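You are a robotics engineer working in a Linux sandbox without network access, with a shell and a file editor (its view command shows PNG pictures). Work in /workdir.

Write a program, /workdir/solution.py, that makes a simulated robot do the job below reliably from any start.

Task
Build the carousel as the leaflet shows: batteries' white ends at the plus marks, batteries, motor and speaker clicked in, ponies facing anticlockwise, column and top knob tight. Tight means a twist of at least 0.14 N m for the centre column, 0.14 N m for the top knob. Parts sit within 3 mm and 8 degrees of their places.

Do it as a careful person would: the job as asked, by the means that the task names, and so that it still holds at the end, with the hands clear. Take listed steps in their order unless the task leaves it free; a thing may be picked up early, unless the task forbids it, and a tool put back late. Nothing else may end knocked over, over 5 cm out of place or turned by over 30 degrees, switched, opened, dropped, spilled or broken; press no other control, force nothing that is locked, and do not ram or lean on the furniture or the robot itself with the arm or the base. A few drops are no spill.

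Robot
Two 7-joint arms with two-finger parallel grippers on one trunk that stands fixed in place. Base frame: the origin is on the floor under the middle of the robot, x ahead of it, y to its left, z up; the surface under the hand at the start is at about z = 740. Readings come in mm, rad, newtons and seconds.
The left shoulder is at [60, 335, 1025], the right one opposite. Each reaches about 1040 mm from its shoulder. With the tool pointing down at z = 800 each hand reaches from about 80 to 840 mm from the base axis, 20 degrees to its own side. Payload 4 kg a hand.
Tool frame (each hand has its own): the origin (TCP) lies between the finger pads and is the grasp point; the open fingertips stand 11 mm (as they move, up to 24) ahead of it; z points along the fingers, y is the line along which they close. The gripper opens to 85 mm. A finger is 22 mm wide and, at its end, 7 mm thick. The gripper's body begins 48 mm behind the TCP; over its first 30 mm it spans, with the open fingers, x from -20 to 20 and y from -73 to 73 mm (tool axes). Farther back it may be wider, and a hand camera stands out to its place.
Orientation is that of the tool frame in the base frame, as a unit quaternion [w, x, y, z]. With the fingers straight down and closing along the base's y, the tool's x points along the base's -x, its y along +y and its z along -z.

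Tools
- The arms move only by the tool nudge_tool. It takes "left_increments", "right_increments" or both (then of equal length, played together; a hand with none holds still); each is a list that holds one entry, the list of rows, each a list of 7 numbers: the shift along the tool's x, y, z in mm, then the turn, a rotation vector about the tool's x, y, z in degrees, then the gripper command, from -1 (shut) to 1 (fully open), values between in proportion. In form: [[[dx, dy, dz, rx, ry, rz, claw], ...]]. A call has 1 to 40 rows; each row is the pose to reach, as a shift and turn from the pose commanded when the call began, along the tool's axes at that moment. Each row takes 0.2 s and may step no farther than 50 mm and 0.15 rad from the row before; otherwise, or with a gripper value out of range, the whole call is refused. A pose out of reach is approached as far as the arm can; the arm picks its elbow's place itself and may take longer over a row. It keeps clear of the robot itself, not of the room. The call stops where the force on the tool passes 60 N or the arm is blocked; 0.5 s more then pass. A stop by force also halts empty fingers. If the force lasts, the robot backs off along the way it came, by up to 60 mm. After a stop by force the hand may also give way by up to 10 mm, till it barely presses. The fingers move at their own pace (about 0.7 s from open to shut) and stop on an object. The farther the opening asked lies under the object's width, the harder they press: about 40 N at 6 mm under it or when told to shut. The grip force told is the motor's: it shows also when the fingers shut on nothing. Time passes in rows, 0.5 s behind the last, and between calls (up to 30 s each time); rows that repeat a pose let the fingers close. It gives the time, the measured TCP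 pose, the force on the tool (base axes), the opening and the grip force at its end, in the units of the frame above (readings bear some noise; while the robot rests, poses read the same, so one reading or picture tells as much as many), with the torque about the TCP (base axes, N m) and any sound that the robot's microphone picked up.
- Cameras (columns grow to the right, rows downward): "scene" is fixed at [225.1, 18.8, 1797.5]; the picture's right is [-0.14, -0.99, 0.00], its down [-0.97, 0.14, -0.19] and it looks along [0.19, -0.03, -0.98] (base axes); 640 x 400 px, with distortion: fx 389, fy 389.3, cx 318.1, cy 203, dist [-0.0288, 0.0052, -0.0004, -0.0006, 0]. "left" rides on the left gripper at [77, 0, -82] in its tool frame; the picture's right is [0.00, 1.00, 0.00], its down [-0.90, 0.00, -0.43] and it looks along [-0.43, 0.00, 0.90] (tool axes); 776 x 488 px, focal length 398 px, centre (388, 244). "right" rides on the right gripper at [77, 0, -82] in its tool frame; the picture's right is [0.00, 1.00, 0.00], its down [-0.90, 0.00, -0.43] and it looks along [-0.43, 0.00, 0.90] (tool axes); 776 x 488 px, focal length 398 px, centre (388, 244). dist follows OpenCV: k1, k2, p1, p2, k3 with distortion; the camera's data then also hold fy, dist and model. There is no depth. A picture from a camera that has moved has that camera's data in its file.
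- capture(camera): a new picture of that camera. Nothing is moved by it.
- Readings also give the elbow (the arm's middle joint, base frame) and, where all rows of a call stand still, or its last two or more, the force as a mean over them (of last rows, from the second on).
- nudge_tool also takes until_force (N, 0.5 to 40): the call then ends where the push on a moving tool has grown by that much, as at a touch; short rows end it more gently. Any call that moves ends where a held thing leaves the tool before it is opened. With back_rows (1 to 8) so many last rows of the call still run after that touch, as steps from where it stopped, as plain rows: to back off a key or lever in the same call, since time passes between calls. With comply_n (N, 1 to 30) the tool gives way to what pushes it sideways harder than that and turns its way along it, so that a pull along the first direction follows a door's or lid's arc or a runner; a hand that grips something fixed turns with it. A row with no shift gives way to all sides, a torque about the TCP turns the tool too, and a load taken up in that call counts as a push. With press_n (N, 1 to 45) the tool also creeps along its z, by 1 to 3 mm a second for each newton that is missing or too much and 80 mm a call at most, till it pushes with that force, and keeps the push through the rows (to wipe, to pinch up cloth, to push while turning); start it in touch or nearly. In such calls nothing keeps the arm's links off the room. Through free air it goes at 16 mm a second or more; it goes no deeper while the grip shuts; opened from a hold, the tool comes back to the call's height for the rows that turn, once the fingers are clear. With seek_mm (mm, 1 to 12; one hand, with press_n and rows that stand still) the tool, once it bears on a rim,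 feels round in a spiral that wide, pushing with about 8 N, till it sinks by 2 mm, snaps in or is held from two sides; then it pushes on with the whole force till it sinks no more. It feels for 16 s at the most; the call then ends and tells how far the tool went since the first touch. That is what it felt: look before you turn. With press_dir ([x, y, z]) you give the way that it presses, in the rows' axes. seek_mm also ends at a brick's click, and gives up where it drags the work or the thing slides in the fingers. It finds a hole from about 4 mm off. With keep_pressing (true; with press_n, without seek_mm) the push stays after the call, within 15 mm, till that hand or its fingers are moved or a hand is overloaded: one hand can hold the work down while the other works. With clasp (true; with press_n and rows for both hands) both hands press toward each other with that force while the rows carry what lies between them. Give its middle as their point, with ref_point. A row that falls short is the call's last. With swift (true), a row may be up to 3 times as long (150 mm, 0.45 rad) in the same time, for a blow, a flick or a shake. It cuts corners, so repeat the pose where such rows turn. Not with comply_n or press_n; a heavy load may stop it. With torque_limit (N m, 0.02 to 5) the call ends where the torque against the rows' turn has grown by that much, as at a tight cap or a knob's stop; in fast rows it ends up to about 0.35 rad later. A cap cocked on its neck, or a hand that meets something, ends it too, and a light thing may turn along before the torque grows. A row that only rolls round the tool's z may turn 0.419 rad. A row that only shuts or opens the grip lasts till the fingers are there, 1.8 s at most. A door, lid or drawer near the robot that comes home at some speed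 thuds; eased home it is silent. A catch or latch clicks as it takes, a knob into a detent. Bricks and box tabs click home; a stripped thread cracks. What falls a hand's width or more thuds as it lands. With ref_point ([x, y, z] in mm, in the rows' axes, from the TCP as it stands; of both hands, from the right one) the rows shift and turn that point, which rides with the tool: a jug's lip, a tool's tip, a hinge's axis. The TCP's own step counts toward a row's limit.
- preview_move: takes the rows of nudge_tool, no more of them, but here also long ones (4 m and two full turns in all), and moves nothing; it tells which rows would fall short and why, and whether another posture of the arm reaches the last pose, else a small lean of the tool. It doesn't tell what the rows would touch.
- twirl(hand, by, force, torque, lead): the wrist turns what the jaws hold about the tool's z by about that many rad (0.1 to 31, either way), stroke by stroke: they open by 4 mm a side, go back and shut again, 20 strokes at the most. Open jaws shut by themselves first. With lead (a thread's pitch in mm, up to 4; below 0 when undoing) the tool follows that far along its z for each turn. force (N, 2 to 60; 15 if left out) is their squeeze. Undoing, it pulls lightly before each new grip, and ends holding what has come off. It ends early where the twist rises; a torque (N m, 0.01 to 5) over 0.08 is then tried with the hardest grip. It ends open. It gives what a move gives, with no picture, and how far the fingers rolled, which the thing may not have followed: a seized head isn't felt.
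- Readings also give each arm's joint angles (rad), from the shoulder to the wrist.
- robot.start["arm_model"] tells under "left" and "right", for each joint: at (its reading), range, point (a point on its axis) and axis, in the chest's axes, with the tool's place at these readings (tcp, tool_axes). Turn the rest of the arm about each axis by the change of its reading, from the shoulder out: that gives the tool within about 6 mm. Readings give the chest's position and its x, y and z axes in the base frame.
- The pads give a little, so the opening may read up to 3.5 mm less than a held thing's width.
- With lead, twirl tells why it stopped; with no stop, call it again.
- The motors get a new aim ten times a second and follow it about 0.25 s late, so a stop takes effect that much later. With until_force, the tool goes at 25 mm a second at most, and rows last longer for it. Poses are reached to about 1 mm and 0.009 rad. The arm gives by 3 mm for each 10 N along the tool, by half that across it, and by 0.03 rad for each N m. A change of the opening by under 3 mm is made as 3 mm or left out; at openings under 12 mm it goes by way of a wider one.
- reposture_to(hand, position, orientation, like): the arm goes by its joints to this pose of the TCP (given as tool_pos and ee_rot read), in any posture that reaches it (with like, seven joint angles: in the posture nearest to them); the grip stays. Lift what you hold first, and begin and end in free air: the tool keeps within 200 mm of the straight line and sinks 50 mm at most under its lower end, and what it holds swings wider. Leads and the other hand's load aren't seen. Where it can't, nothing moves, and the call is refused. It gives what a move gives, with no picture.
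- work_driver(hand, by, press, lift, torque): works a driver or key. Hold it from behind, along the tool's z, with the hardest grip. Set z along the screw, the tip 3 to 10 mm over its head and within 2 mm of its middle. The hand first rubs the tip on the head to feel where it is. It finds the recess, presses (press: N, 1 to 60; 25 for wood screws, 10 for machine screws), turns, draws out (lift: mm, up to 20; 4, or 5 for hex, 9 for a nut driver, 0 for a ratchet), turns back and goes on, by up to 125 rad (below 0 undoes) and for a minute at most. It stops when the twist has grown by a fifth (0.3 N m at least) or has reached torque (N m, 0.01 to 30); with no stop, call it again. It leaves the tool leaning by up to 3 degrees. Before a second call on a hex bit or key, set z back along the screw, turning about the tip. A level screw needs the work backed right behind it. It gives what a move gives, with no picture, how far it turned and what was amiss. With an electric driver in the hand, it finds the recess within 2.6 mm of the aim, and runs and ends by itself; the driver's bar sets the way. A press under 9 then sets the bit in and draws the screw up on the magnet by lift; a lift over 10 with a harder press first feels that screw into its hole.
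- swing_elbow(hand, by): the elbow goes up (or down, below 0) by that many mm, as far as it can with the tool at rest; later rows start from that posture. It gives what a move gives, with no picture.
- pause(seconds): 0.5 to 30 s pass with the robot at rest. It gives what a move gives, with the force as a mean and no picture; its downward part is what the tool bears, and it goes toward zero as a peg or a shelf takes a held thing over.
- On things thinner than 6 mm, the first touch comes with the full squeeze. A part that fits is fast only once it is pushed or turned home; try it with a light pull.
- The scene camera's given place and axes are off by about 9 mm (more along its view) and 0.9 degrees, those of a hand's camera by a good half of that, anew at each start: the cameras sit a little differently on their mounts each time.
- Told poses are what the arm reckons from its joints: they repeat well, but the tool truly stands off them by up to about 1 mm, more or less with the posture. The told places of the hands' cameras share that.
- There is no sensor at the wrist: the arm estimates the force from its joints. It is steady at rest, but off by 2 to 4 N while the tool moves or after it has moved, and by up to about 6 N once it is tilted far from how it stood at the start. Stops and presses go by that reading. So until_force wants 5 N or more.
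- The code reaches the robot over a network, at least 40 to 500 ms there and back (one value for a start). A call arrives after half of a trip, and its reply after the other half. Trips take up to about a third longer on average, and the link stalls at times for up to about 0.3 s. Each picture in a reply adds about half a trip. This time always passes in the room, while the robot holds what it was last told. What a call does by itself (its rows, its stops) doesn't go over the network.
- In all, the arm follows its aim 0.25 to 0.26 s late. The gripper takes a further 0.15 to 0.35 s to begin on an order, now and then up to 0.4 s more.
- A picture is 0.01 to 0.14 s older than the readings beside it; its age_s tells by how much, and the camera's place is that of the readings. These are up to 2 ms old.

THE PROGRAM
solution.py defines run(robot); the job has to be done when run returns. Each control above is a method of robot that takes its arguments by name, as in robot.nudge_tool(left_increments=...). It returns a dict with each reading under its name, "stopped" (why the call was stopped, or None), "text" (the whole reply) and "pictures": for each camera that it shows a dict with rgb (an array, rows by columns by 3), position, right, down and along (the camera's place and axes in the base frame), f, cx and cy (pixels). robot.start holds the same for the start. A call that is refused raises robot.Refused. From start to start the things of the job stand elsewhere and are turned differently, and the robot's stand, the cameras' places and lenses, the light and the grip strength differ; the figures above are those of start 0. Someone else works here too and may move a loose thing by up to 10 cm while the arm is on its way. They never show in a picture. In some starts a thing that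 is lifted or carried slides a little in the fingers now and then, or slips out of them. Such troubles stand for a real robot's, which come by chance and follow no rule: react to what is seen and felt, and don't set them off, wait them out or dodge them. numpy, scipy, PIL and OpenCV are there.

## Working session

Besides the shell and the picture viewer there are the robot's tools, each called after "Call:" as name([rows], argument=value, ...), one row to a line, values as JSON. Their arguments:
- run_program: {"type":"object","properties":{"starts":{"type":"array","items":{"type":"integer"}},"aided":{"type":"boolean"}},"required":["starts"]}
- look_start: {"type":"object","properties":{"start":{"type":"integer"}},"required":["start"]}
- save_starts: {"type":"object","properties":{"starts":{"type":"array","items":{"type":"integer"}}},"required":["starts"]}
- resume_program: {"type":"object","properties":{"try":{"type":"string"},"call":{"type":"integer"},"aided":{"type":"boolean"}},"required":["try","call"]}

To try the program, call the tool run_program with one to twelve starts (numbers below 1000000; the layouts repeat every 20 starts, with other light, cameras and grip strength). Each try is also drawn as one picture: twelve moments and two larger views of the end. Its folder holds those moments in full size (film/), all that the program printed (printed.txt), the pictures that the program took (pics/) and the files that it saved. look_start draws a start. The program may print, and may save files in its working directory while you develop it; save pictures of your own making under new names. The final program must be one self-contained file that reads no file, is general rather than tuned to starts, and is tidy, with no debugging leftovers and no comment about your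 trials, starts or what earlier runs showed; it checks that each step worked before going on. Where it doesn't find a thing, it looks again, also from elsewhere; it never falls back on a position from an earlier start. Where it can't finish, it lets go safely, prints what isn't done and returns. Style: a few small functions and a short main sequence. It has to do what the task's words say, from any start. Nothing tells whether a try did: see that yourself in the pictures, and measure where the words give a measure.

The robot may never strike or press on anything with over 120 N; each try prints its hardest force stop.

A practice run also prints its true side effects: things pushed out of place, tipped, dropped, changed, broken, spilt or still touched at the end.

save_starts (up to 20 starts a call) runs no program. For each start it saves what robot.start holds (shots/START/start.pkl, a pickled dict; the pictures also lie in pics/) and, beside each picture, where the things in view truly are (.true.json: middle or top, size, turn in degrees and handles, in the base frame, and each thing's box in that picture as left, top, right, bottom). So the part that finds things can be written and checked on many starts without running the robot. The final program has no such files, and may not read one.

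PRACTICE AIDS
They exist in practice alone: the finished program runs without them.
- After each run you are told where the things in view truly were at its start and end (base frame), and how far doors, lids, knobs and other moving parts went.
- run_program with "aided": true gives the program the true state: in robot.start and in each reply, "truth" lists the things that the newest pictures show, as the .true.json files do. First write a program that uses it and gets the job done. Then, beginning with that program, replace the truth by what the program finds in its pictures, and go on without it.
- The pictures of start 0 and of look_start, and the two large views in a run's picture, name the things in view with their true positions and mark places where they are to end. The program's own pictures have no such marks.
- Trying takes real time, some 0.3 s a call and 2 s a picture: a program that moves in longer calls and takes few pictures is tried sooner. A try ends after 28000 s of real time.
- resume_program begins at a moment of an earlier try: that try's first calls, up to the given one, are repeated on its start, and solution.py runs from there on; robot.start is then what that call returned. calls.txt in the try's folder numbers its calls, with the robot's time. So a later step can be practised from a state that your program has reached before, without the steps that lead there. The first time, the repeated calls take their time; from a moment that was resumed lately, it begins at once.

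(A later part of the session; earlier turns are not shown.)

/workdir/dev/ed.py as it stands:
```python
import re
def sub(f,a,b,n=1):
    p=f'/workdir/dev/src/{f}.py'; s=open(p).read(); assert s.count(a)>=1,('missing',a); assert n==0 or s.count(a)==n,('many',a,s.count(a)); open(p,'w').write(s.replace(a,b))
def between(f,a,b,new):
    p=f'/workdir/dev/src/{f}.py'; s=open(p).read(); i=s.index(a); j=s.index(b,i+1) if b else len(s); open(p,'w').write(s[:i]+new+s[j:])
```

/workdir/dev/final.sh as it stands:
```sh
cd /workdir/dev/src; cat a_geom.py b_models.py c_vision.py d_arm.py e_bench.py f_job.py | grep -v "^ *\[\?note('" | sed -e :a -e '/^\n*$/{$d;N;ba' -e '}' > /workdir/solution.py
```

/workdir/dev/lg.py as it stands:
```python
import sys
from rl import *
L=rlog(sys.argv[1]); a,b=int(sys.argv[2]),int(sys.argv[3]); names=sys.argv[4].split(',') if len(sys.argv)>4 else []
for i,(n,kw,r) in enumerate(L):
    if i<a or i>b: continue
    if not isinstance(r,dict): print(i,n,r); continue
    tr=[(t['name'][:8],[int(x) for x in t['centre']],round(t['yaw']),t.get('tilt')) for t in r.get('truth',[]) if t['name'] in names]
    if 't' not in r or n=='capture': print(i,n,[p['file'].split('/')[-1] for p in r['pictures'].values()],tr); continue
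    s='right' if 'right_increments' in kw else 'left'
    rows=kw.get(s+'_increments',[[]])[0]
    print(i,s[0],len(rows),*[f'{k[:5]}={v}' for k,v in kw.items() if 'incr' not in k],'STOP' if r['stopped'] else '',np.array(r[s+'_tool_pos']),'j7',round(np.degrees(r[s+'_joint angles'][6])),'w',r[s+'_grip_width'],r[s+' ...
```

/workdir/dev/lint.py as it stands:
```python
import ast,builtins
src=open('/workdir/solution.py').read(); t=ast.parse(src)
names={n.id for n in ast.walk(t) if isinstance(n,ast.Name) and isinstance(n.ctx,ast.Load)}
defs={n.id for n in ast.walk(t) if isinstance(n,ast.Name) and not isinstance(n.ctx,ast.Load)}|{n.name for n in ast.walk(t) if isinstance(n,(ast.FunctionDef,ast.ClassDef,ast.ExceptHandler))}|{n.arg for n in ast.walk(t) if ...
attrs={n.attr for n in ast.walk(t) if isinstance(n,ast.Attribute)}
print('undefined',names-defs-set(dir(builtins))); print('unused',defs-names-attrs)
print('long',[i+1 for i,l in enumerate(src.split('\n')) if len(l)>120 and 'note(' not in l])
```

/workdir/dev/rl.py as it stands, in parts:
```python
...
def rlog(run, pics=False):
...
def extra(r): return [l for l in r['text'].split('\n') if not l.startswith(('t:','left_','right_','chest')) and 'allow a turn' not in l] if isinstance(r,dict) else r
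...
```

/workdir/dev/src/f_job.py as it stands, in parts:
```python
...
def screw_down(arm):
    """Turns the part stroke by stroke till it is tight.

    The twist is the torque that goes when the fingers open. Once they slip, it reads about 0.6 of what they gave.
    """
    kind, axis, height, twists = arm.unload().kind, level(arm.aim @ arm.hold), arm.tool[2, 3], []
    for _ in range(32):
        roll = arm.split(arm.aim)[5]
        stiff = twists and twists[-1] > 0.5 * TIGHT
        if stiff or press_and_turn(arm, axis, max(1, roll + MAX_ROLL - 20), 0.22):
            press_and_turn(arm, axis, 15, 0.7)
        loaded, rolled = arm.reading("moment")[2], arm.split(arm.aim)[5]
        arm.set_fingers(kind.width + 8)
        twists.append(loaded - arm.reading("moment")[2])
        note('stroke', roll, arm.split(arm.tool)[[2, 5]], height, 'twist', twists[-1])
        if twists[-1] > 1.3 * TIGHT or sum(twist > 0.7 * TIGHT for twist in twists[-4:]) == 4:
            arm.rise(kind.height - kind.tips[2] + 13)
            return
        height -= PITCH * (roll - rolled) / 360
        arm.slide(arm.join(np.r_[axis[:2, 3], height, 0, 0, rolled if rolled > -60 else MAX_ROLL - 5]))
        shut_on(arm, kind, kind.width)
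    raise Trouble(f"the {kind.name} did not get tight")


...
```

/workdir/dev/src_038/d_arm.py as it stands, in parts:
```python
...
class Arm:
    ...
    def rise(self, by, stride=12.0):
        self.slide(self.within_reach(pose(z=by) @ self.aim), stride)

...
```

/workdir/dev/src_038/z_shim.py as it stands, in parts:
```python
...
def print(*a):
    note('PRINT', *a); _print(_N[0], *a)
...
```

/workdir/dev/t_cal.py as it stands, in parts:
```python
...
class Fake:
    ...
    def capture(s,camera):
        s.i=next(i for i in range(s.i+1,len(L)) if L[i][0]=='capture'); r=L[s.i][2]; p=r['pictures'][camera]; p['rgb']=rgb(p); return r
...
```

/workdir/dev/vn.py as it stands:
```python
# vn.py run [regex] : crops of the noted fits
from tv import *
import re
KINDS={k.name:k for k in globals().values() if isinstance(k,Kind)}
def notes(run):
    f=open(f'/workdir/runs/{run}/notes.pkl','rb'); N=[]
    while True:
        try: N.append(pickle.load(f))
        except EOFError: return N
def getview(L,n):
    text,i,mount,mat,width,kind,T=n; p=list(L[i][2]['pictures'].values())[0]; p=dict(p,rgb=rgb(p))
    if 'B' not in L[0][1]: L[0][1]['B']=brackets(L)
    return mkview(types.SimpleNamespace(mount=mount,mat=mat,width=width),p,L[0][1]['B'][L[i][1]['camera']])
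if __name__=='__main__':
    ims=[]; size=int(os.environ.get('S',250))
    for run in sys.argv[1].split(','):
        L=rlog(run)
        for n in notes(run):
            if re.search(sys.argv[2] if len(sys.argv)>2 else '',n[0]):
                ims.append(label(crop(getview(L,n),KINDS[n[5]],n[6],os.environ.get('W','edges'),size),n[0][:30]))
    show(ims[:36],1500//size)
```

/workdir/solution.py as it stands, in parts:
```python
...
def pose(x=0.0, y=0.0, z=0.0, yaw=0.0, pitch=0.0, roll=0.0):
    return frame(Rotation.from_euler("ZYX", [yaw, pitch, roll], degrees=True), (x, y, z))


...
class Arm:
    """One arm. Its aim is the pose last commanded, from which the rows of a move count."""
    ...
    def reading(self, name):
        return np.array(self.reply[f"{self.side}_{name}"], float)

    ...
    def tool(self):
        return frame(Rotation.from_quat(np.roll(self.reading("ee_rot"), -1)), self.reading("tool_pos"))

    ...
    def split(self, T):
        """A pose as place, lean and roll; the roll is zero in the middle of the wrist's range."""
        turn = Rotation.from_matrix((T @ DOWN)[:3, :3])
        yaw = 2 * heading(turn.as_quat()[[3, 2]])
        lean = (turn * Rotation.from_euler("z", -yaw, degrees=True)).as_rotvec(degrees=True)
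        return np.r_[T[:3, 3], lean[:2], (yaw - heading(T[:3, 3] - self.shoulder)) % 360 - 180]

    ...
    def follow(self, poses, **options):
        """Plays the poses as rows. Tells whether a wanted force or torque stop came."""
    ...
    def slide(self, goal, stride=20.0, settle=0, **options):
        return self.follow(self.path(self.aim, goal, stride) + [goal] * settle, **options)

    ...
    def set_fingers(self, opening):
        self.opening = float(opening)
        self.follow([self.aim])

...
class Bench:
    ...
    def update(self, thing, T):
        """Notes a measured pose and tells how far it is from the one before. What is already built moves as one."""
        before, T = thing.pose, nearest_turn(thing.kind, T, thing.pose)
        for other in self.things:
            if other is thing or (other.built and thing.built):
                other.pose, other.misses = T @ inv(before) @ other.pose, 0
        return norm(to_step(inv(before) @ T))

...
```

```bash
cd /workdir/runs && for r in 030_* 038_*; do echo $r; awk '/gripped (centre|top)/{printf "\n  %s: ", $3} /stroke/{printf "%s ", $NF} END{print ""}' $r/notes.txt | grep "[0-9]"; done; head -3 038_start79/calls.txt; ls 038_start79
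```

```text
030_start105
  centre: 0.02 0.01 0.01 0.00 0.02 0.24 
  top: 0.01 0.02 -0.03 0.00 0.02 0.03 0.02 0.01 -0.02 0.27 
030_start40
  centre: 0.01 0.00 0.00 0.01 0.02 0.23 
030_start48
  centre: 0.01 0.02 0.04 0.02 0.01 -0.02 0.33 
  top: 0.02 0.11 0.01 0.02 -0.01 0.04 0.01 0.01 0.02 0.01 0.01 0.29 
030_start49
  centre: -0.06 0.06 0.08 -0.02 -0.02 -0.02 0.00 0.02 0.16 0.39 
  top: 0.00 0.00 0.02 0.00 0.02 0.01 0.01 0.01 0.10 -0.06 0.02 0.02 0.21 
030_start57
  centre: 0.05 0.01 0.01 0.00 0.04 0.00 0.35 
  top: 0.00 0.01 0.02 0.04 0.02 0.02 0.02 0.01 0.02 0.07 0.02 0.09 0.21 
030_start59
  centre: 0.02 0.00 -0.03 0.02 0.02 0.00 0.02 0.00 0.00 0.21 
  top: 0.03 0.02 0.01 0.01 -0.02 0.01 0.01 0.02 0.01 0.06 0.00 0.13 0.17 0.19 
038_start65
  centre: 0.02 0.02 -0.01 0.03 0.01 0.02 0.20 
  top: -0.01 0.00 0.02 0.01 0.01 0.01 0.02 0.00 0.17 0.22 
038_start74
  centre: 0.02 -0.01 -0.01 0.01 -0.01 0.01 0.26 
  top: 0.03 0.00 0.02 0.03 0.03 0.01 0.02 0.03 0.04 0.11 0.23 
038_start76
  centre: 0.01 0.03 0.00 0.10 -0.03 0.04 0.00 0.24 
  top: 0.02 -0.01 0.03 0.01 -0.01 0.00 -0.02 0.03 0.19 
038_start77
  centre: 0.01 0.02 0.01 0.01 0.01 0.35 
  top: 0.01 -0.01 0.01 0.03 0.02 0.01 0.02 0.00 0.19 
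038_start78
  centre: 0.03 0.09 0.04 0.03 0.00 0.02 0.40 
  top: 0.03 0.01 0.00 0.03 0.02 0.04 -0.01 -0.01 0.26 
038_start79
  centre: 0.00 -0.02 0.00 0.01 0.01 -0.01 0.02 0.18 0.19 
  top: 0.03 0.01 -0.04 0.01 0.05 -0.01 0.00 0.01 0.09 0.15 0.21 
1 6.5 s nudge_tool
2 9.7 s reposture_to
3 16.2 s nudge_tool
calls.txt
film
film.png
log.pkl
notes.pkl
notes.txt
pics
printed.txt
solution.py
```

```bash
cd /workdir/dev && cat > /tmp/e4.py <<'EOF'
from ed import *
sub('f_job','''            arm.rise(kind.height - kind.tips[2] + 13)
''','''            print(f"The {kind.name} is tight, at a twist of {twists[-1]:.2f} N m.")
            arm.rise(kind.height - kind.tips[2] + 13)
''')
EOF
PYTHONPATH=. python /tmp/e4.py && sh final.sh && python lint.py
```

```text
undefined set()
unused {'__init__', 'run', '_'}
long []
```

Call:
run_program(starts=[200,201,202,203,204,206])

```text
start 200: the program ran to its end; ended at 1172 s after 498 calls; force stops 0; side effects: none; picture: runs/041_start200/film.png
truly, at the start (base frame, mm): carousel base middle [552.0, -60.0, 768.0], turned -90.0 degrees; crown gear middle [448.0, -318.0, 748.0], turned -99.0 degrees; turntable middle [569.0, 299.0, 748.0], turned 47.0 degrees; pony middle [342.0, 152.0, 787.0], turned -90.0 degrees; pony middle [342.0, 86.0, 787.0], turned -90.0 degrees; pony middle [341.0, 20.0, 787.0], turned -90.0 degrees; pony middle [392.0, 152.0, 787.0], turned -90.0 degrees; pony middle [392.0, 86.0, 787.0], turned -90.0 degrees; pony middle [391.0, 20.0, 787.0], turned -90.0 degrees; striped canopy middle [635.0, -257.0, 760.0], turned 4.0 degrees; collar middle [522.0, -263.0, 744.0], turned -144.0 degrees; battery middle [472.0, -379.0, 747.0], turned 91.0 degrees; battery middle [478.0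, -187.0, 747.0], turned 169.0 degrees; carousel motor middle [396.0, -77.0, 747.0], turned -140.0 degrees; speaker middle [608.0, 78.0, 746.0], turned 71.0 degrees; centre column middle [655.0, -382.0, 801.0], turned -74.0 degrees
truly, at the end (base frame, mm): carousel base middle [593.0, -102.0, 768.0], turned -90.0 degrees; turntable middle [593.0, -103.0, 778.0], turned 90.0 degrees; pony middle [639.0, -75.0, 816.0], turned 119.0 degrees; pony middle [639.0, -129.0, 816.0], turned 59.0 degrees; pony middle [593.0, -157.0, 816.0], turned 0.0 degrees; pony middle [592.0, -48.0, 816.0], turned 180.0 degrees; pony middle [546.0, -76.0, 816.0], turned -120.0 degrees; pony middle [546.0, -130.0, 816.0], turned -60.0 degrees; striped canopy middle [592.0, -103.0, 872.0], turned 29.0 degrees; collar middle [593.0, -103.0, 896.0], turned -152.0 degrees; centre column middle [593.0, -102.0, 847.0], turned -63.0 degrees; top knob middle [593.0, -102.0, 915.0], turned -143.0 degrees; green plug middle [527.0, 530.0, 747.0], turned -90.0 degrees; bridge plate middle [497.0, -695.0, 746.0], turned -93.0 degrees; winch case middle [597.0, -690.0, 763.0], turned -88.0 degrees
Trouble: the turntable slipped out of the fingers.
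The centre column is tight, at a twist of 0.27 N m.
Trouble: the collar slipped out of the fingers.
The top knob is tight, at a twist of 0.19 N m.
The carousel is built.

start 201: the program ran to its end; ended at 1314 s after 541 calls; force stops 0; side effects: none; picture: runs/041_start201/film.png
truly, at the start (base frame, mm): carousel base middle [625.0, 18.0, 768.0], turned -85.0 degrees; crown gear middle [476.0, 26.0, 748.0], turned -24.0 degrees; turntable middle [667.0, 214.0, 748.0], turned 76.0 degrees; pony middle [403.0, 296.0, 787.0], turned -54.0 degrees; pony middle [441.0, 243.0, 787.0], turned -54.0 degrees; pony middle [480.0, 189.0, 787.0], turned -54.0 degrees; pony middle [443.0, 325.0, 787.0], turned -54.0 degrees; pony middle [482.0, 272.0, 787.0], turned -54.0 degrees; pony middle [521.0, 218.0, 787.0], turned -54.0 degrees; striped canopy middle [650.0, -198.0, 760.0], turned -99.0 degrees; collar middle [490.0, -68.0, 744.0], turned 60.0 degrees; battery middle [480.0, -345.0, 747.0], turned 27.0 degrees; battery middle [504.0, -263.0, 747.0], turned -17.0 degrees; carousel motor middle [482.0, 94.0, 747.0], turned -47.0 degrees; speaker middle [429.0, 93.0, 746.0], turned 80.0 degrees; centre column middle [668.0, -349.0, 801.0], turned -56.0 degrees
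truly, at the end (base frame, mm): carousel base middle [626.0, 18.0, 768.0], turned -83.0 degrees; turntable middle [626.0, 18.0, 778.0], turned 96.0 degrees; pony middle [582.0, -14.0, 816.0], turned -53.0 degrees; pony middle [632.0, -36.0, 816.0], turned 7.0 degrees; striped canopy middle [625.0, 18.0, 872.0], turned -85.0 degrees; collar middle [625.0, 18.0, 896.0], turned 65.0 degrees; centre column middle [626.0, 18.0, 847.0], turned -38.0 degrees; top knob middle [626.0, 18.0, 915.0], turned 73.0 degrees; green plug middle [577.0, 580.0, 747.0], turned -90.0 degrees; bridge plate middle [547.0, -645.0, 746.0], turned -93.0 degrees; winch case middle [647.0, -640.0, 763.0], turned -88.0 degrees; pony stand middle [461.0, 257.0, 747.0], turned -54.0 degrees
The centre column is tight, at a twist of 0.24 N m.
Trouble: the pony slipped out of the fingers.
The top knob is tight, at a twist of 0.12 N m.
The carousel is built.

start 202: the program ran to its end; ended at 1771 s after 600 calls; force stops 0; side effects: none; picture: runs/041_start202/film.png
truly, at the start (base frame, mm): carousel base middle [614.0, -86.0, 768.0], turned -92.0 degrees; crown gear middle [482.0, -496.0, 748.0], turned 129.0 degrees; turntable middle [642.0, 117.0, 748.0], turned 18.0 degrees; pony middle [453.0, 282.0, 787.0], turned -88.0 degrees; pony middle [455.0, 216.0, 787.0], turned -88.0 degrees; pony middle [458.0, 150.0, 787.0], turned -88.0 degrees; pony middle [503.0, 284.0, 787.0], turned -88.0 degrees; pony middle [505.0, 218.0, 787.0], turned -88.0 degrees; pony middle [508.0, 152.0, 787.0], turned -88.0 degrees; striped canopy middle [652.0, -278.0, 760.0], turned 175.0 degrees; collar middle [501.0, -415.0, 744.0], turned 83.0 degrees; battery middle [438.0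, 69.0, 747.0], turned 85.0 degrees; battery middle [531.0, -287.0, 747.0], turned -13.0 degrees; carousel motor middle [385.0, -185.0, 747.0], turned 13.0 degrees; speaker middle [416.0, -98.0, 746.0], turned 41.0 degrees; centre column middle [539.0, -375.0, 801.0], turned -106.0 degrees
truly, at the end (base frame, mm): carousel base middle [613.0, -85.0, 768.0], turned -87.0 degrees; turntable middle [613.0, -85.0, 778.0], turned 33.0 degrees; pony middle [563.0, -64.0, 816.0], turned -117.0 degrees; pony middle [569.0, -116.0, 816.0], turned -56.0 degrees; pony middle [609.0, -31.0, 816.0], turned -177.0 degrees; striped canopy middle [613.0, -85.0, 872.0], turned -147.0 degrees; centre column middle [613.0, -85.0, 847.0], turned -95.0 degrees; top knob middle [613.0, -85.0, 915.0], turned -179.0 degrees; green plug middle [577.0, 530.0, 747.0], turned -90.0 degrees; bridge plate middle [547.0, -695.0, 746.0], turned -93.0 degrees; winch case middle [647.0, -690.0, 763.0], turned -88.0 degrees
Trouble: the fingers missed the battery.
The centre column is tight, at a twist of 0.41 N m.
Trouble: the pony slipped out of the fingers.
Trouble: the pony slipped out of the fingers.
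Trouble: the fingers met something beside the pony.
Trouble: the fingers met something beside the pony.
The top knob is tight, at a twist of 0.25 N m.
The carousel is built.

start 203: the program ran to its end; ended at 1752 s after 695 calls; force stops 0; side effects: none; picture: runs/041_start203/film.png
truly, at the start (base frame, mm): carousel base middle [488.0, 45.0, 768.0], turned -86.0 degrees; crown gear middle [657.0, -129.0, 748.0], turned 3.0 degrees; turntable middle [533.0, 260.0, 748.0], turned -135.0 degrees; pony middle [312.0, 308.0, 787.0], turned -90.0 degrees; pony middle [312.0, 242.0, 787.0], turned -90.0 degrees; pony middle [312.0, 176.0, 787.0], turned -90.0 degrees; pony middle [362.0, 308.0, 787.0], turned -90.0 degrees; pony middle [362.0, 242.0, 787.0], turned -90.0 degrees; pony middle [362.0, 176.0, 787.0], turned -90.0 degrees; striped canopy middle [505.0, -136.0, 760.0], turned -178.0 degrees; collar middle [622.0, -265.0, 744.0], turned -153.0 degrees; battery middle [297.0, -232.0, 747.0], turned -57.0 degrees; battery middle [651.0, 54.0, 747.0], turned -112.0 degrees; carousel motor middle [334.0, -31.0, 747.0], turned 97.0 degrees; speaker middle [323.0, 34.0, 746.0], turned -152.0 degrees; centre column middle [494.0, -248.0, 801.0], turned -55.0 degrees
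truly, at the end (base frame, mm): carousel base middle [489.0, 41.0, 768.0], turned -86.0 degrees; turntable middle [489.0, 41.0, 778.0], turned -87.0 degrees; pony middle [444.0, 11.0, 816.0], turned -56.0 degrees; striped canopy middle [489.0, 41.0, 872.0], turned -150.0 degrees; collar middle [489.0, 41.0, 896.0], turned -135.0 degrees; centre column middle [489.0, 41.0, 847.0], turned -50.0 degrees; top knob middle [489.0, 41.0, 915.0], turned -172.0 degrees; bridge plate middle [447.0, -595.0, 746.0], turned -93.0 degrees; green plug middle [477.0, 630.0, 747.0], turned -90.0 degrees; winch case middle [547.0, -590.0, 763.0], turned -88.0 degrees; pony stand middle [337.0, 242.0, 747.0], turned -90.0 degrees
Trouble: the battery slipped out of the fingers.
The centre column is tight, at a twist of 0.19 N m.
Trouble: the pony slipped out of the fingers.
Trouble: the pony slipped out of the fingers.
Trouble: the collar slipped out of the fingers.
The top knob is tight, at a twist of 0.11 N m.
The carousel is built.

start 204: the program ran to its end; ended at 978 s after 437 calls; force stops 0; side effects: none; picture: runs/041_start204/film.png
truly, at the start (base frame, mm): carousel base middle [587.0, 152.0, 768.0], turned -90.0 degrees; crown gear middle [420.0, -292.0, 748.0], turned 61.0 degrees; turntable middle [630.0, 425.0, 748.0], turned -141.0 degrees; pony middle [401.0, 461.0, 787.0], turned -112.0 degrees; pony middle [377.0, 399.0, 787.0], turned -112.0 degrees; pony middle [352.0, 338.0, 787.0], turned -112.0 degrees; pony middle [448.0, 442.0, 787.0], turned -112.0 degrees; pony middle [423.0, 381.0, 787.0], turned -112.0 degrees; pony middle [399.0, 320.0, 787.0], turned -112.0 degrees; striped canopy middle [615.0, -54.0, 760.0],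 turned 23.0 degrees; collar middle [360.0, 73.0, 744.0], turned 27.0 degrees; battery middle [357.0, 189.0, 747.0], turned -147.0 degrees; battery middle [474.0, 15.0, 747.0], turned -161.0 degrees; carousel motor middle [442.0, -67.0, 747.0], turned -116.0 degrees; speaker middle [426.0, 156.0, 746.0], turned -140.0 degrees; centre column middle [459.0, -149.0, 801.0], turned -71.0 degrees
truly, at the end (base frame, mm): carousel base middle [590.0, 151.0, 768.0], turned -91.0 degrees; turntable middle [590.0, 151.0, 778.0], turned -151.0 degrees; pony middle [543.0, 124.0, 816.0], turned -60.0 degrees; pony middle [544.0, 178.0, 816.0], turned -120.0 degrees; striped canopy middle [590.0, 151.0, 872.0], turned 27.0 degrees; collar middle [589.0, 151.0, 896.0], turned 98.0 degrees; top knob middle [590.0, 151.0, 915.0], turned -78.0 degrees; bridge plate middle [497.0, -495.0, 746.0], turned -93.0 degrees; pony stand middle [400.0, 390.0, 747.0], turned -112.0 degrees; winch case middle [597.0, -490.0, 763.0], turned -88.0 degrees
The centre column is tight, at a twist of 0.24 N m.
The top knob is tight, at a twist of 0.20 N m.
The carousel is built.

start 206: the program ran to its end; ended at 1158 s after 504 calls; force stops 0; side effects: none; picture: runs/041_start206/film.png
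truly, at the start (base frame, mm): carousel base middle [681.0, 76.0, 768.0], turned 80.0 degrees; crown gear middle [651.0, -342.0, 748.0], turned -159.0 degrees; turntable middle [692.0, 397.0, 748.0], turned -91.0 degrees; pony middle [501.0, 385.0, 787.0], turned -112.0 degrees; pony middle [476.0, 324.0, 787.0], turned -112.0 degrees; pony middle [451.0, 263.0, 787.0], turned -112.0 degrees; pony middle [548.0, 366.0, 787.0], turned -112.0 degrees; pony middle [522.0, 305.0, 787.0], turned -112.0 degrees; pony middle [497.0, 244.0, 787.0], turned -112.0 degrees; striped canopy middle [650.0, -116.0, 760.0], turned -92.0 degrees; collar middle [819.0, -197.0, 744.0], turned -30.0 degrees; battery middle [508.0, -292.0, 747.0], turned 8.0 degrees; battery middle [490.0, 80.0, 747.0], turned 35.0 degrees; carousel motor middle [477.0, 163.0, 747.0], turned -113.0 degrees; speaker middle [621.0, 272.0, 746.0], turned 167.0 degrees; centre column middle [639.0, -281.0, 801.0], turned -91.0 degrees
truly, at the end (base frame, mm): carousel base middle [650.0, 94.0, 768.0], turned 70.0 degrees; turntable middle [650.0, 94.0, 778.0], turned -110.0 degrees; pony middle [596.0, 84.0, 816.0], turned -79.0 degrees; striped canopy middle [650.0, 94.0, 872.0], turned -51.0 degrees; collar middle [650.0, 94.0, 896.0], turned -6.0 degrees; top knob middle [650.0, 94.0, 915.0], turned 20.0 degrees; bridge plate middle [597.0, -545.0, 746.0], turned -93.0 degrees; green plug middle [627.0, 680.0, 747.0], turned -90.0 degrees; pony stand middle [499.0, 315.0, 747.0], turned -113.0 degrees; winch case middle [697.0, -540.0, 763.0], turned -88.0 degrees
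The centre column is tight, at a twist of 0.24 N m.
The top knob is tight, at a twist of 0.19 N m.
The carousel is built.
```

```bash
cd /workdir/dev; for r in 201 203; do grep -n capture /workdir/runs/041_start$r/calls.txt | tail -3; done; sed -n '470,541p' /workdir/runs/041_start201/calls.txt | awk '{printf "%s:%.1f%s ", $1, $2-p, ($4=="nudge_tool"?"":$4); p=$2}'; echo; awk '/gripped top/{print $1}' /workdir/runs/038_start79/notes.txt; python lg.py 038_start79 408 430; ls /workdir/runs | tr '\n' ' ' | cut -c1-1500; ls; grep -l twirl /workdir/runs/*/calls.txt
```

```text
449:449 1065.6 s capture
456:456 1081.2 s capture
540:540 1307.6 s capture
586:586 1489.9 s capture
593:593 1504.2 s capture
694:694 1747.7 s capture
470:1114.9 471:6.3 472:1.5 473:9.8 474:1.6 475:7.8 476:1.2 477:5.9 478:1.4 479:1.7 480:0.8 481:1.0 482:6.6 483:1.7 484:7.6 485:1.2 486:1.9 487:1.4 488:1.9 489:1.0 490:1.2 491:5.1 492:1.5 493:1.6 494:0.8 495:1.2 496:1.7 497:1.5 498:1.6 499:0.9 500:1.6 501:3.8 502:1.6 503:7.7 504:1.2 505:7.9 506:1.6 507:7.7 508:1.2 509:2.3 510:1.4 511:1.6 512:0.9 513:1.2 514:6.6 515:1.6 516:7.7 517:1.2 518:7.8 519:1.6 520:7.7 521:1.4 522:7.4 523:1.5 524:1.6 525:6.4 526:1.3 527:1.4 528:1.6 529:0.8 530:1.2 531:1.4 532:1.7 533:0.8 534:1.4 535:1.5 536:1.7 537:1.4 538:0.8 539:2.0 540:0.1capture 541:6.6 
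383
408 r 1  [621.4 -30.7 929. ] j7 129 w 21.6 26.9 F [-0.1, 0.8, 0.8] M -0.1
409 r 36 torqu=0.22  [621.9 -30.9 928. ] j7 -125 w 21.6 27.1 F [-2.8, -2.0, 6.3] M -0.06
410 r 1  [621.8 -30.9 928. ] j7 -125 w 30.8 0.1 F [-0.8, 0.1, 0.9] M -0.05
411 r 35  [621.1 -30.5 929.1] j7 130 w 30.8 0.0 F [-0.8, 1.3, 1.3] M 0.01
412 r 1  [621.1 -30.1 929.2] j7 130 w 21.6 26.7 F [-0.3, 1.5, 1.3] M 0.02
413 r 36 torqu=0.22  [621.7 -30.8 927.9] j7 -124 w 21.6 26.9 F [-1.3, 0.2, 6.8] M -0.11
414 r 1  [621.8 -30.9 927.8] j7 -124 w 30.8 0.0 F [-0.5, 0.8, 0.3] M -0.11
415 r 35  [621.7 -30.4 927.3] j7 130 w 30.8 0.1 F [-1.2, -0.3, -0.4] M -0.09
416 r 1  [621.8 -30.4 928.1] j7 130 w 22.0 26.7 F [0.5, -0.9, -0.5] M -0.14
417 r 36 torqu=0.22  [621.8 -30.6 926.7] j7 -123 w 22.0 26.7 F [-1.3, -1.7, 4.7] M -0.07
418 r 1  [621.7 -30.6 926.7] j7 -123 w 30.4 0.1 F [-0.3, -0.2, -0.2] M -0.08
419 r 35  [621.  -30.5 926.9] j7 131 w 30.4 0.1 F [-1.4, -0.3, 1.1] M 0.02
420 r 1  [621.1 -30.2 927.4] j7 131 w 22.0 27.1 F [-1.3, 0.2, 0.8] M 0.0
421 r 36 torqu=0.22 STOP [621.7 -30.3 926.4] j7 2 w 21.6 26.5 F [-0.6, 0.7, 0.3] M -0.05
422 r 4 torqu=0.7  [622.8 -29.5 925.4] j7 -11 w 22.0 26.6 F [-0.3, -0.9, 5.9] M 0.08
423 r 1  [622.8 -29.5 925.4] j7 -11 w 30.1 0.1 F [-0.9, 0.2, 0.9] M -0.01
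424 r 1  [621.7 -29.8 926.7] j7 -11 w 30.1 0.0 F [-0.6, 0.5, -0.2] M -0.13
425 r 1  [621.9 -30.1 926.7] j7 -11 w 22.0 26.6 F [-0.2, -0.9, 0.1] M -0.11
426 r 4 torqu=0.7  [622.2 -30.2 925.7] j7 -24 w 22.0 27.4 F [0.7, -1.5, 5.7] M 0.13
427 r 1  [622.2 -30.2 925.7] j7 -24 w 30.8 0.1 F [-0.3, -0.5, 0.9] M -0.02
428 r 1  [621.7 -31.2 927. ] j7 -24 w 30.8 0.0 F [-0.4, 0.1, 0.5] M -0.02
429 r 1  [621.3 -30.5 926.7] j7 -24 w 22.0 27.0 F [-0.3, 1.9, 0.2] M -0.06
430 r 4 torqu=0.7  [621.4 -30.3 925.9] j7 -38 w 21.6 26.7 F [-0.6, 0.9, 7.8] M 0.13
002_start0 003_start0 004_start0 005_start0 006_start0 007_start0 008_start0 008_start2 009_start20 009_start21 009_start22 009_start23 009_start24 009_start25 009_start26 009_start27 009_start28 009_start29 010_start1 011_start1 011_start3 012_start1 012_start3 013_start1 013_start3 014_start3 015_start1 015_start3 016_start1 016_start2 016_start3 016_start4 017_start3 018_start3 019_start3 020_start0 020_start2 020_start4 020_start5 020_start6 020_start7 024_start11 024_start154 024_start8 025_start0 025_start10 025_start13 025_start154 025_start18 025_start5 025_start6 025_start9 026_start12 026_start15 026_start18 026_start9 027_start46 027_start49 027_start50 027_start53 027_start54 027_start56 028_start54 029_start49 030_start105 030_start40 030_start48 030_start49 030_start57 030_start59 031_start61 031_start62 031_start63 031_start64 031_start67 031_start71 032_start40 032_start61 032_start62 032_start64 032_start67 032_start71 033_start61 034_start67 035_start62 036_start71 037_start64 038_start65 038_start74 038_start76 038_start77 038_start78 038_start79 039_start74 040_start62 041_start200 041_start201 041_start202 041_start203 041_start204 041_start206 
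build.sh
colstat.py
data.py
drops.py
ed.py
final.sh
g1.pkl
geo.py
geo2.py
lg.py
lib0.py
lint.py
mfit.py
mkr.py
mkx.py
mont.py
nt
pfit.py
refit.py
replay.py
rl.py
rw.py
sift_cal.py
slides.py
slips.py
src
src_015
src_020
src_025
src_027
src_030
src_031
src_032
src_038
t_bat.py
t_cal.py
t_core.py
t_det.py
t_fake.py
t_fall.py
t_hold.py
t_leaf.py
t_mom.py
t_pre.py
t_round.py
t_shots.py
t_way.py
tc.py
tests
tv.py
vn.py
/workdir/runs/005_start0/calls.txt
```

```bash
cd /workdir/dev && cat mkx.py; cat t_mom.py; grep -n -i "twirl" -A3 /workdir/runs/005_start0/printed.txt | head -30; grep -n "twirl" /workdir/runs/005_start0/solution.py; python - <<'EOF'
from rl import *
L=rlog('005_start0')
for i,(n,kw,r) in enumerate(L):
    if n=='twirl': print(i,kw,extra(r))
EOF
```

```text
# mkx.py run test : experiment build (arm layer + truth helpers)
from rl import *
import sys
s=rlog(sys.argv[1])[0][2]
src=''.join(open(f'src/{f}.py').read() for f in ('a_geom','b_models','c_vision','d_arm'))
am={k:{'point':np.array(v['point']).tolist()} for k,v in s['arm_model'].items() if k in('left','right')}
src+=f"\nEXTRA={{'arm_model':{am!r},'chest position':{list(map(float,s['chest position']))!r}}}\n"+open(f'tests/{sys.argv[2]}.py').read()
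src+='\nARGS=%r\n'%(sys.argv[3:],)
open('/workdir/solution.py','w').write(src)
from vn import *
def tool(r,s): return frame(Rotation.from_quat(np.roll(r[s+'_ee_rot'],-1)),r[s+'_tool_pos'])
for run in sorted(sum([glob.glob('/workdir/runs/'+g) for g in sys.argv[1].split(',')],[])):
    run=run.split('/')[-1]; L=rlog(run)
    for l in open(f'/workdir/runs/{run}/notes.txt'):
        if ' insert '+sys.argv[2] not in l: continue
        i=int(l.split()[0]); s=[k for k in L[i][1] if 'incr' in k][0].split('_')[0]; R=tool(L[i][2],s)[:3,:3]
        f=lambda j,k: np.array(L[j][2][s+'_'+k])@R
        print(run,i,l.split()[-1],f(i-1,'contact_force'),f(i,'contact_force'),f(i-1,'moment'),f(i,'moment')-f(i-1,'moment'))
13:twirl t 328.1 p [552.  -58.9 874. ] err [  1.8  -0.3 -11.5] [   0.28   -0.85 -109.92] F [-0.4  0.2 -1.6] M [0.05, 0.1, 0.16] w 32.0 g 0.1 ['fingers rolled: 16.93', 'strokes: 6']
14-[('carousel base', [552.0, -59.0, 768.0], -103.0, 0), ('turntable', [552.0, -59.0, 778.0], 17.0, 0), ('centre column', [552.0, -59.0, 849.0], 36.0, 0)]
15:twirl t 399.8 p [550.4 -59.9 873. ] err [  0.2  -1.3 -12.5] [-9.0000e-02 -9.0000e-02 -1.0992e+02] F [-0.1  0.9  1. ] M [-0.11, 0.15, -0.02] w 32.0 g 0.1 ['fingers rolled: 12.566', 'strokes: 6']
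16-[('carousel base', [549.0, -60.0, 768.0], -8.0, 0), ('turntable', [549.0, -60.0, 778.0], 112.0, 0), ('centre column', [549.0, -60.0, 847.0], 0.0, 0)]
17:twirl t 472.6 p [550.  -57.2 872.1] err [ -0.2   1.4 -13.4] [   0.28    0.66 -110.15] F [-0.9  0.6 -0.5] M [0.1, 0.16, 0.08] w 31.6 g 0.1 ['fingers rolled: 15.708', 'strokes: 6']
18-[('carousel base', [551.0, -56.0, 768.0], -175.0, 0), ('turntable', [551.0, -57.0, 778.0], -55.0, 0), ('centre column', [551.0, -56.0, 847.0], -169.0, 0)]
92:        R.last=robot.twirl(hand='right',by=20,force=15,torque=0.2,lead=1.5); st(R,'twirl'); tr(R,'centre column','turntable')Traceback (most recent call last):
  File "<stdin>", line 2, in <module>
  File "/workdir/dev/rl.py", line 10, in rlog
    for i,(n,kw,r) in enumerate(L):
          ^^^^^^^^
ValueError: too many values to unpack (expected 3)
```

```bash
cd /workdir/dev && cat > tests/twist.py <<'EOF'
np.set_printoptions(precision=2, suppress=True, linewidth=200)
def run(robot):
    robot.start.update(EXTRA)
    arm = min((Arm(robot, s) for s in ('left', 'right')), key=lambda a: a.tool[2, 3]); arm.opening = 30
    def truth(tag):
        r = robot.capture(camera=arm.side)
        print('   ', tag, [(t['name'][:6], t['centre'], t['yaw']) for t in r['truth'] if t['name'] in ('top knob', 'carousel base', 'striped canopy', 'centre column')])
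    def st(tag):
        print(tag, arm.tool[:3, 3], 'roll %.1f' % arm.split(arm.tool)[5], 'w', arm.width, arm.reading('grasp_force'), 'F', arm.reading('contact_force'), 'M', arm.reading('moment'), arm.reply['stopped'] or '')
    truth('start'); st('start'); home = arm.aim
    for press, sweep, per, limit in [(5, 15, 5, .7), (5, 15, 5, .7), (2, 15, 5, .7), (0, 15, 5, .7), (8, 15, 5, .7), (5, 3, 1, .7), (5, 6, 1, .7), (3, 15, 1, .15), (3, 15, 1, .2), (3, 15, 1, .25), (3, 15, 1, .3)]:
        print('== press', press, 'sweep', sweep, 'per row', per, 'limit', limit)
        arm.slide(home); arm.set_fingers(0); st('shut')
        s = pose(z=-press) @ arm.aim
        arm.follow([s @ pose(yaw=a) for a in np.r_[0, np.arange(0, sweep + .1, per)]], torque_limit=limit); st('turned'); m = arm.reading('moment')[2]
        arm.set_fingers(30); st('open'); print('    twist %.2f' % (m - arm.reading('moment')[2])); truth('')
    arm.slide(home); arm.set_fingers(0); s = pose(z=-3) @ arm.aim
    for k in range(10):
        arm.follow([s @ pose(yaw=0.7 * (k + 1))], torque_limit=0.7); st('step')
    for k in range(3):
        arm.reply = robot.pause(seconds=0.5); st('pause')
    arm.set_fingers(30); st('open'); truth('')
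    r = robot.twirl(hand=arm.side, by=0.4, force=60, torque=0.3); arm.reply = r; st('twirl'); print(r['text'][-400:]); truth('twirl')
EOF
python mkx.py 038_start74 twist && python - <<'EOF'
import pickle
s=open('/workdir/solution.py').read()
compile(s,'s','exec'); print('ok')
EOF
```

```text
ok
```

Call:
resume_program(try="041_start201", call=537, aided=true)

```text
start 201: the program ran to its end; ended at 1392 s after 75 calls; force stops 0; side effects: none; picture: runs/042_start201/film.png
truly, at the start (base frame, mm): carousel base middle [625.0, 18.0, 768.0], turned -85.0 degrees; crown gear middle [476.0, 26.0, 748.0], turned -24.0 degrees; turntable middle [667.0, 214.0, 748.0], turned 76.0 degrees; pony middle [403.0, 296.0, 787.0], turned -54.0 degrees; pony middle [441.0, 243.0, 787.0], turned -54.0 degrees; pony middle [480.0, 189.0, 787.0], turned -54.0 degrees; pony middle [443.0, 325.0, 787.0], turned -54.0 degrees; pony middle [482.0, 272.0, 787.0], turned -54.0 degrees; pony middle [521.0, 218.0, 787.0], turned -54.0 degrees; striped canopy middle [650.0, -198.0, 760.0], turned -99.0 degrees; collar middle [490.0, -68.0, 744.0], turned 60.0 degrees; battery middle [480.0, -345.0, 747.0], turned 27.0 degrees; battery middle [504.0, -263.0, 747.0], turned -17.0 degrees; carousel motor middle [482.0, 94.0, 747.0], turned -47.0 degrees; speaker middle [429.0, 93.0, 746.0], turned 80.0 degrees; centre column middle [668.0, -349.0, 801.0], turned -56.0 degrees
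truly, at the end (base frame, mm): carousel base middle [626.0, 18.0, 768.0], turned -83.0 degrees; crown gear middle [626.0, 18.0, 762.0], turned -83.0 degrees; turntable middle [626.0, 18.0, 778.0], turned 96.0 degrees; pony middle [576.0, 39.0, 816.0], turned -113.0 degrees; pony middle [582.0, -14.0, 816.0], turned -53.0 degrees; pony middle [632.0, -36.0, 816.0], turned 7.0 degrees; pony middle [669.0, 50.0, 816.0], turned 127.0 degrees; pony middle [619.0, 71.0, 816.0], turned -173.0 degrees; pony middle [675.0, -3.0, 816.0], turned 66.0 degrees; striped canopy middle [625.0, 18.0, 872.0], turned -85.0 degrees; collar middle [625.0, 18.0, 896.0], turned 65.0 degrees; battery middle [621.0, 60.0, 756.0], turned -84.0 degrees; carousel motor middle [662.0, 22.0, 752.0], turned -83.0 degrees; speaker middle [576.0, 12.0, 750.0], turned 118.0 degrees; top knob middle [626.0, 18.0, 915.0], turned 73.0 degrees; cell rest middle [457.0, -145.0, 745.0], turned -90.0 degrees
.0), ('centre', [626.0, 18.0, 847.0], -38.0)]
== press 3 sweep 15 per row 1 limit 0.3
shut [623.5  18.1 962.6] roll 100.1 w 0.0 19.5 F [ 0.5 -0.1  0.7] M [ 0.01  0.01 -0.04] 
turned [623.6  18.  959.9] roll 85.3 w 0.0 19.4 F [-1.2 -1.9 -1.8] M [ 0.45 -0.28 -0.05] 
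open [623.4  18.  959.3] roll 85.3 w 30.0 0.0 F [-1.4 -1.3 -1.2] M [ 0.3  -0.29  0.05] 
    twist -0.10
     [('carous', [626.0, 18.0, 768.0], -83.0), ('stripe', [625.0, 18.0, 872.0], -85.0), ('centre', [626.0, 18.0, 847.0], -38.0)]
step [623.2  18.5 958.3] roll 99.9 w 0.0 19.6 F [ 0.3 -1.5 -1.2] M [0.2  0.08 0.16] 
step [623.7  19.  958.1] roll 98.9 w 0.0 18.9 F [ 0.7 -2.3 -1.1] M [0.2  0.06 0.18] 
step [623.9  19.1 958.4] roll 98.4 w 0.0 19.5 F [ 1.1 -1.7 -1.3] M [0.18 0.18 0.18] 
step [623.8  19.2 958.4] roll 97.5 w 0.0 19.7 F [ 1.1 -2.  -1.1] M [0.28 0.08 0.09] 
step [623.8  19.2 958.4] roll 97.1 w 0.0 19.6 F [ 1.  -2.1 -1.2] M [0.31 0.11 0.07] 
step [623.7  19.2 958.4] roll 96.2 w 0.0 19.1 F [ 0.8 -2.1 -1.4] M [0.25 0.04 0.1 ] 
step [623.7  19.2 958.4] roll 95.7 w 0.0 19.6 F [ 0.8 -2.2 -1. ] M [0.24 0.09 0.11] 
step [623.6  19.3 958.4] roll 94.9 w 0.0 19.0 F [ 0.8 -2.4 -1.3] M [ 0.34  0.14 -0.03] 
step [623.6  19.3 958.4] roll 94.0 w 0.0 19.7 F [ 0.9 -2.4 -1.6] M [ 0.28  0.18 -0.03] 
step [623.6  19.3 958.4] roll 93.5 w 0.0 19.3 F [ 0.8 -2.2 -1.5] M [ 0.23  0.19 -0.06] 
pause [623.6  19.3 958.5] roll 93.5 w 0.0 19.2 F [ 0.8 -2.3 -1.4] M [ 0.23  0.19 -0.06] 
pause [623.6  19.3 958.5] roll 93.5 w 0.0 20.2 F [ 0.9 -2.2 -1.4] M [ 0.22  0.2  -0.07] 
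pause [623.6  19.3 958.5] roll 93.5 w 0.0 19.6 F [ 0.9 -2.1 -1.4] M [ 0.21  0.19 -0.07] 
open [623.6  19.3 958.4] roll 93.5 w 30.0 0.1 F [ 0.8 -2.2 -1.5] M [ 0.21  0.18 -0.06] 
     [('carous', [626.0, 18.0, 768.0], -83.0), ('stripe', [625.0, 18.0, 872.0], -85.0), ('centre', [626.0, 18.0, 847.0], -38.0)]
twirl [623.6  19.3 958.4] roll 93.5 w 0.0 18.8 F [ 0.8 -2.2 -1.5] M [ 0.22  0.17 -0.07] the jaws are shut, and hold nothing
right_mean force: [0.83, -2.23, -1.49]
right_moment: [0.22, 0.17, -0.07]
right_grip_width: 0.0
right_grasp_force: 18.8
right_joint angles: [0.476, 0.998, -0.304, 0.553, 0.25, 1.613, 1.557]
right_elbow: [375.8, -173.1, 1254.0]
chest position: [0.1, 0.0, 1025.0]
chest axes: [[1.0, 0.0, 0.0], [0.0, 1.0, 0.0], [0.0, 0.0, 1.0]]
fingers rolled: 0.0
strokes: 0
stopped: the jaws are shut, and hold nothing
    twirl [('carous', [626.0, 18.0, 768.0], -83.0), ('stripe', [625.0, 18.0, 872.0], -85.0), ('centre', [626.0, 18.0, 847.0], -38.0)]
```

```bash
cd /workdir/dev && grep -v carous /workdir/runs/042_start201/printed.txt | head -57 | cut -c1-170
```

```text
start [623.9  18.5 962. ] roll 100.4 w 30.8 0.3 F [ 1.3 -1.5  0. ] M [ 0.18  0.23 -0.14] 
== press 5 sweep 15 per row 5 limit 0.7
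shut [624.1  18.3 962.4] roll 100.4 w 0.0 19.4 F [ 1.4 -1.5  0.2] M [ 0.19  0.24 -0.14] 
turned [624.1  18.4 958.1] roll 85.0 w 0.0 19.8 F [ 1.4 -1.6 -1. ] M [ 0.36  0.22 -0.05] 
open [624.3  18.  957.3] roll 85.1 w 30.0 0.0 F [ 1.5 -1.6 -0.8] M [ 0.35  0.26 -0.03] 
    twist -0.02
== press 5 sweep 15 per row 5 limit 0.7
shut [624.8  17.6 962.3] roll 100.4 w 0.0 19.0 F [ 0.  -0.1  0.4] M [ 0.01 -0.02 -0.04] 
turned [624.1  18.1 957.7] roll 85.0 w 0.0 19.2 F [ 1.2 -0.9  0.7] M [0.1  0.32 0.  ] 
open [624.3  18.1 957.5] roll 85.1 w 30.0 0.1 F [ 1.3 -0.8  0.7] M [0.12 0.33 0.  ] 
    twist 0.00
== press 2 sweep 15 per row 5 limit 0.7
shut [623.7  18.7 962.9] roll 100.0 w 0.0 19.8 F [ 0.4 -2.3 -0.2] M [ 0.36  0.02 -0.13] 
turned [624.   19.2 960.9] roll 85.2 w 0.0 19.6 F [-0.5 -0.5  0.7] M [ 0.05  0.08 -0.02] 
open [623.7  18.5 960.7] roll 85.4 w 30.0 0.1 F [-0.5 -0.7  0.5] M [ 0.12  0.19 -0.16] 
    twist 0.14
== press 0 sweep 15 per row 5 limit 0.7
shut [623.8  18.4 961.7] roll 100.4 w 0.0 18.7 F [-0.2 -1.7 -0.2] M [ 0.18 -0.03 -0.16] 
turned [623.8  18.6 962.5] roll 85.4 w 0.0 19.1 F [ 0.7  0.4 -0.7] M [-0.1   0.31 -0.04] 
open [623.8  18.6 962. ] roll 85.4 w 30.0 0.1 F [ 0.7  0.4 -1.1] M [-0.17  0.35  0.01] 
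    twist -0.05
== press 8 sweep 15 per row 5 limit 0.7
shut [623.9  18.5 961.1] roll 100.3 w 0.0 19.2 F [ 0.5 -1.2  0. ] M [ 0.25 -0.01  0.04] 
turned [624.1  18.4 953.5] roll 85.3 w 0.0 19.3 F [ 0.3 -0.9  0.9] M [-0.04  0.07 -0.05] 
open [624.1  18.4 953.4] roll 85.4 w 30.0 0.2 F [ 0.  -0.6  0.6] M [-0.07  0.07 -0.03] 
    twist -0.02
== press 5 sweep 3 per row 1 limit 0.7
shut [623.3  18.7 961.7] roll 100.6 w 0.0 19.1 F [ 1.2 -0.6 -0.5] M [ 0.04  0.29 -0.21] 
turned [623.3  18.7 956.2] roll 97.3 w 0.0 19.8 F [ 0.  -1.2  0. ] M [0.18 0.16 0.03] 
open [623.3  18.7 956.3] roll 97.3 w 30.0 0.1 F [ 0.  -1.3  0. ] M [0.19 0.16 0.04] 
    twist -0.01
== press 5 sweep 6 per row 1 limit 0.7
shut [623.3  18.2 961.4] roll 100.3 w 0.0 19.3 F [ 0.1 -1.9 -0.5] M [ 0.25  0.16 -0.08] 
turned [623.6  18.6 956.1] roll 94.2 w 0.0 19.8 F [ 0.3 -1.3  0.3] M [ 0.24  0.12 -0.03] 
open [623.7  18.5 956.1] roll 94.2 w 30.0 0.2 F [ 0.4 -1.2  0.2] M [ 0.21  0.13 -0.04] 
    twist 0.01
== press 3 sweep 15 per row 1 limit 0.15
shut [624.2  18.3 962.4] roll 100.6 w 0.0 19.4 F [ 0.8 -2.3  0.1] M [ 0.39  0.12 -0.14] 
turned [624.3  18.1 959. ] roll 99.6 w 0.0 19.6 F [ 1.2 -1.7  0. ] M [0.37 0.41 0.1 ] stopped in row 4 (right hand): the torque grew by the amount asked; the commanded po
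open [624.3  18.1 959. ] roll 99.7 w 30.0 0.1 F [ 1.2 -1.8  0. ] M [0.38 0.4  0.1 ] 
    twist 0.00
== press 3 sweep 15 per row 1 limit 0.2
shut [623.6  18.4 962.1] roll 100.7 w 0.0 19.4 F [ 0.6 -1.1 -0.4] M [0.24 0.35 0.05] 
turned [623.9  18.3 958.7] roll 85.6 w 0.0 19.4 F [ 1.1 -0.9  0. ] M [ 0.05  0.18 -0.12] 
open [623.9  18.3 958.7] roll 85.6 w 30.0 0.1 F [ 1.1 -0.8 -0.1] M [ 0.05  0.17 -0.11] 
    twist -0.01
== press 3 sweep 15 per row 1 limit 0.25
shut [624.5  18.6 962.1] roll 100.4 w 0.0 19.4 F [ 0.1 -0.6  0.6] M [0.25 0.23 0.14] 
turned [624.1  18.3 958.7] roll 85.2 w 0.0 19.2 F [ 1.1 -0.2 -1.3] M [ 0.03  0.22 -0.11] 
open [624.1  18.3 958.7] roll 85.2 w 30.0 0.0 F [ 1.1 -0.1 -1.2] M [ 0.01  0.22 -0.1 ] 
    twist -0.01
== press 3 sweep 15 per row 1 limit 0.3
shut [623.5  18.1 962.6] roll 100.1 w 0.0 19.5 F [ 0.5 -0.1  0.7] M [ 0.01  0.01 -0.04] 
turned [623.6  18.  959.9] roll 85.3 w 0.0 19.4 F [-1.2 -1.9 -1.8] M [ 0.45 -0.28 -0.05] 
open [623.4  18.  959.3] roll 85.3 w 30.0 0.0 F [-1.4 -1.3 -1.2] M [ 0.3  -0.29  0.05] 
    twist -0.10
step [623.2  18.5 958.3] roll 99.9 w 0.0 19.6 F [ 0.3 -1.5 -1.2] M [0.2  0.08 0.16] 
```

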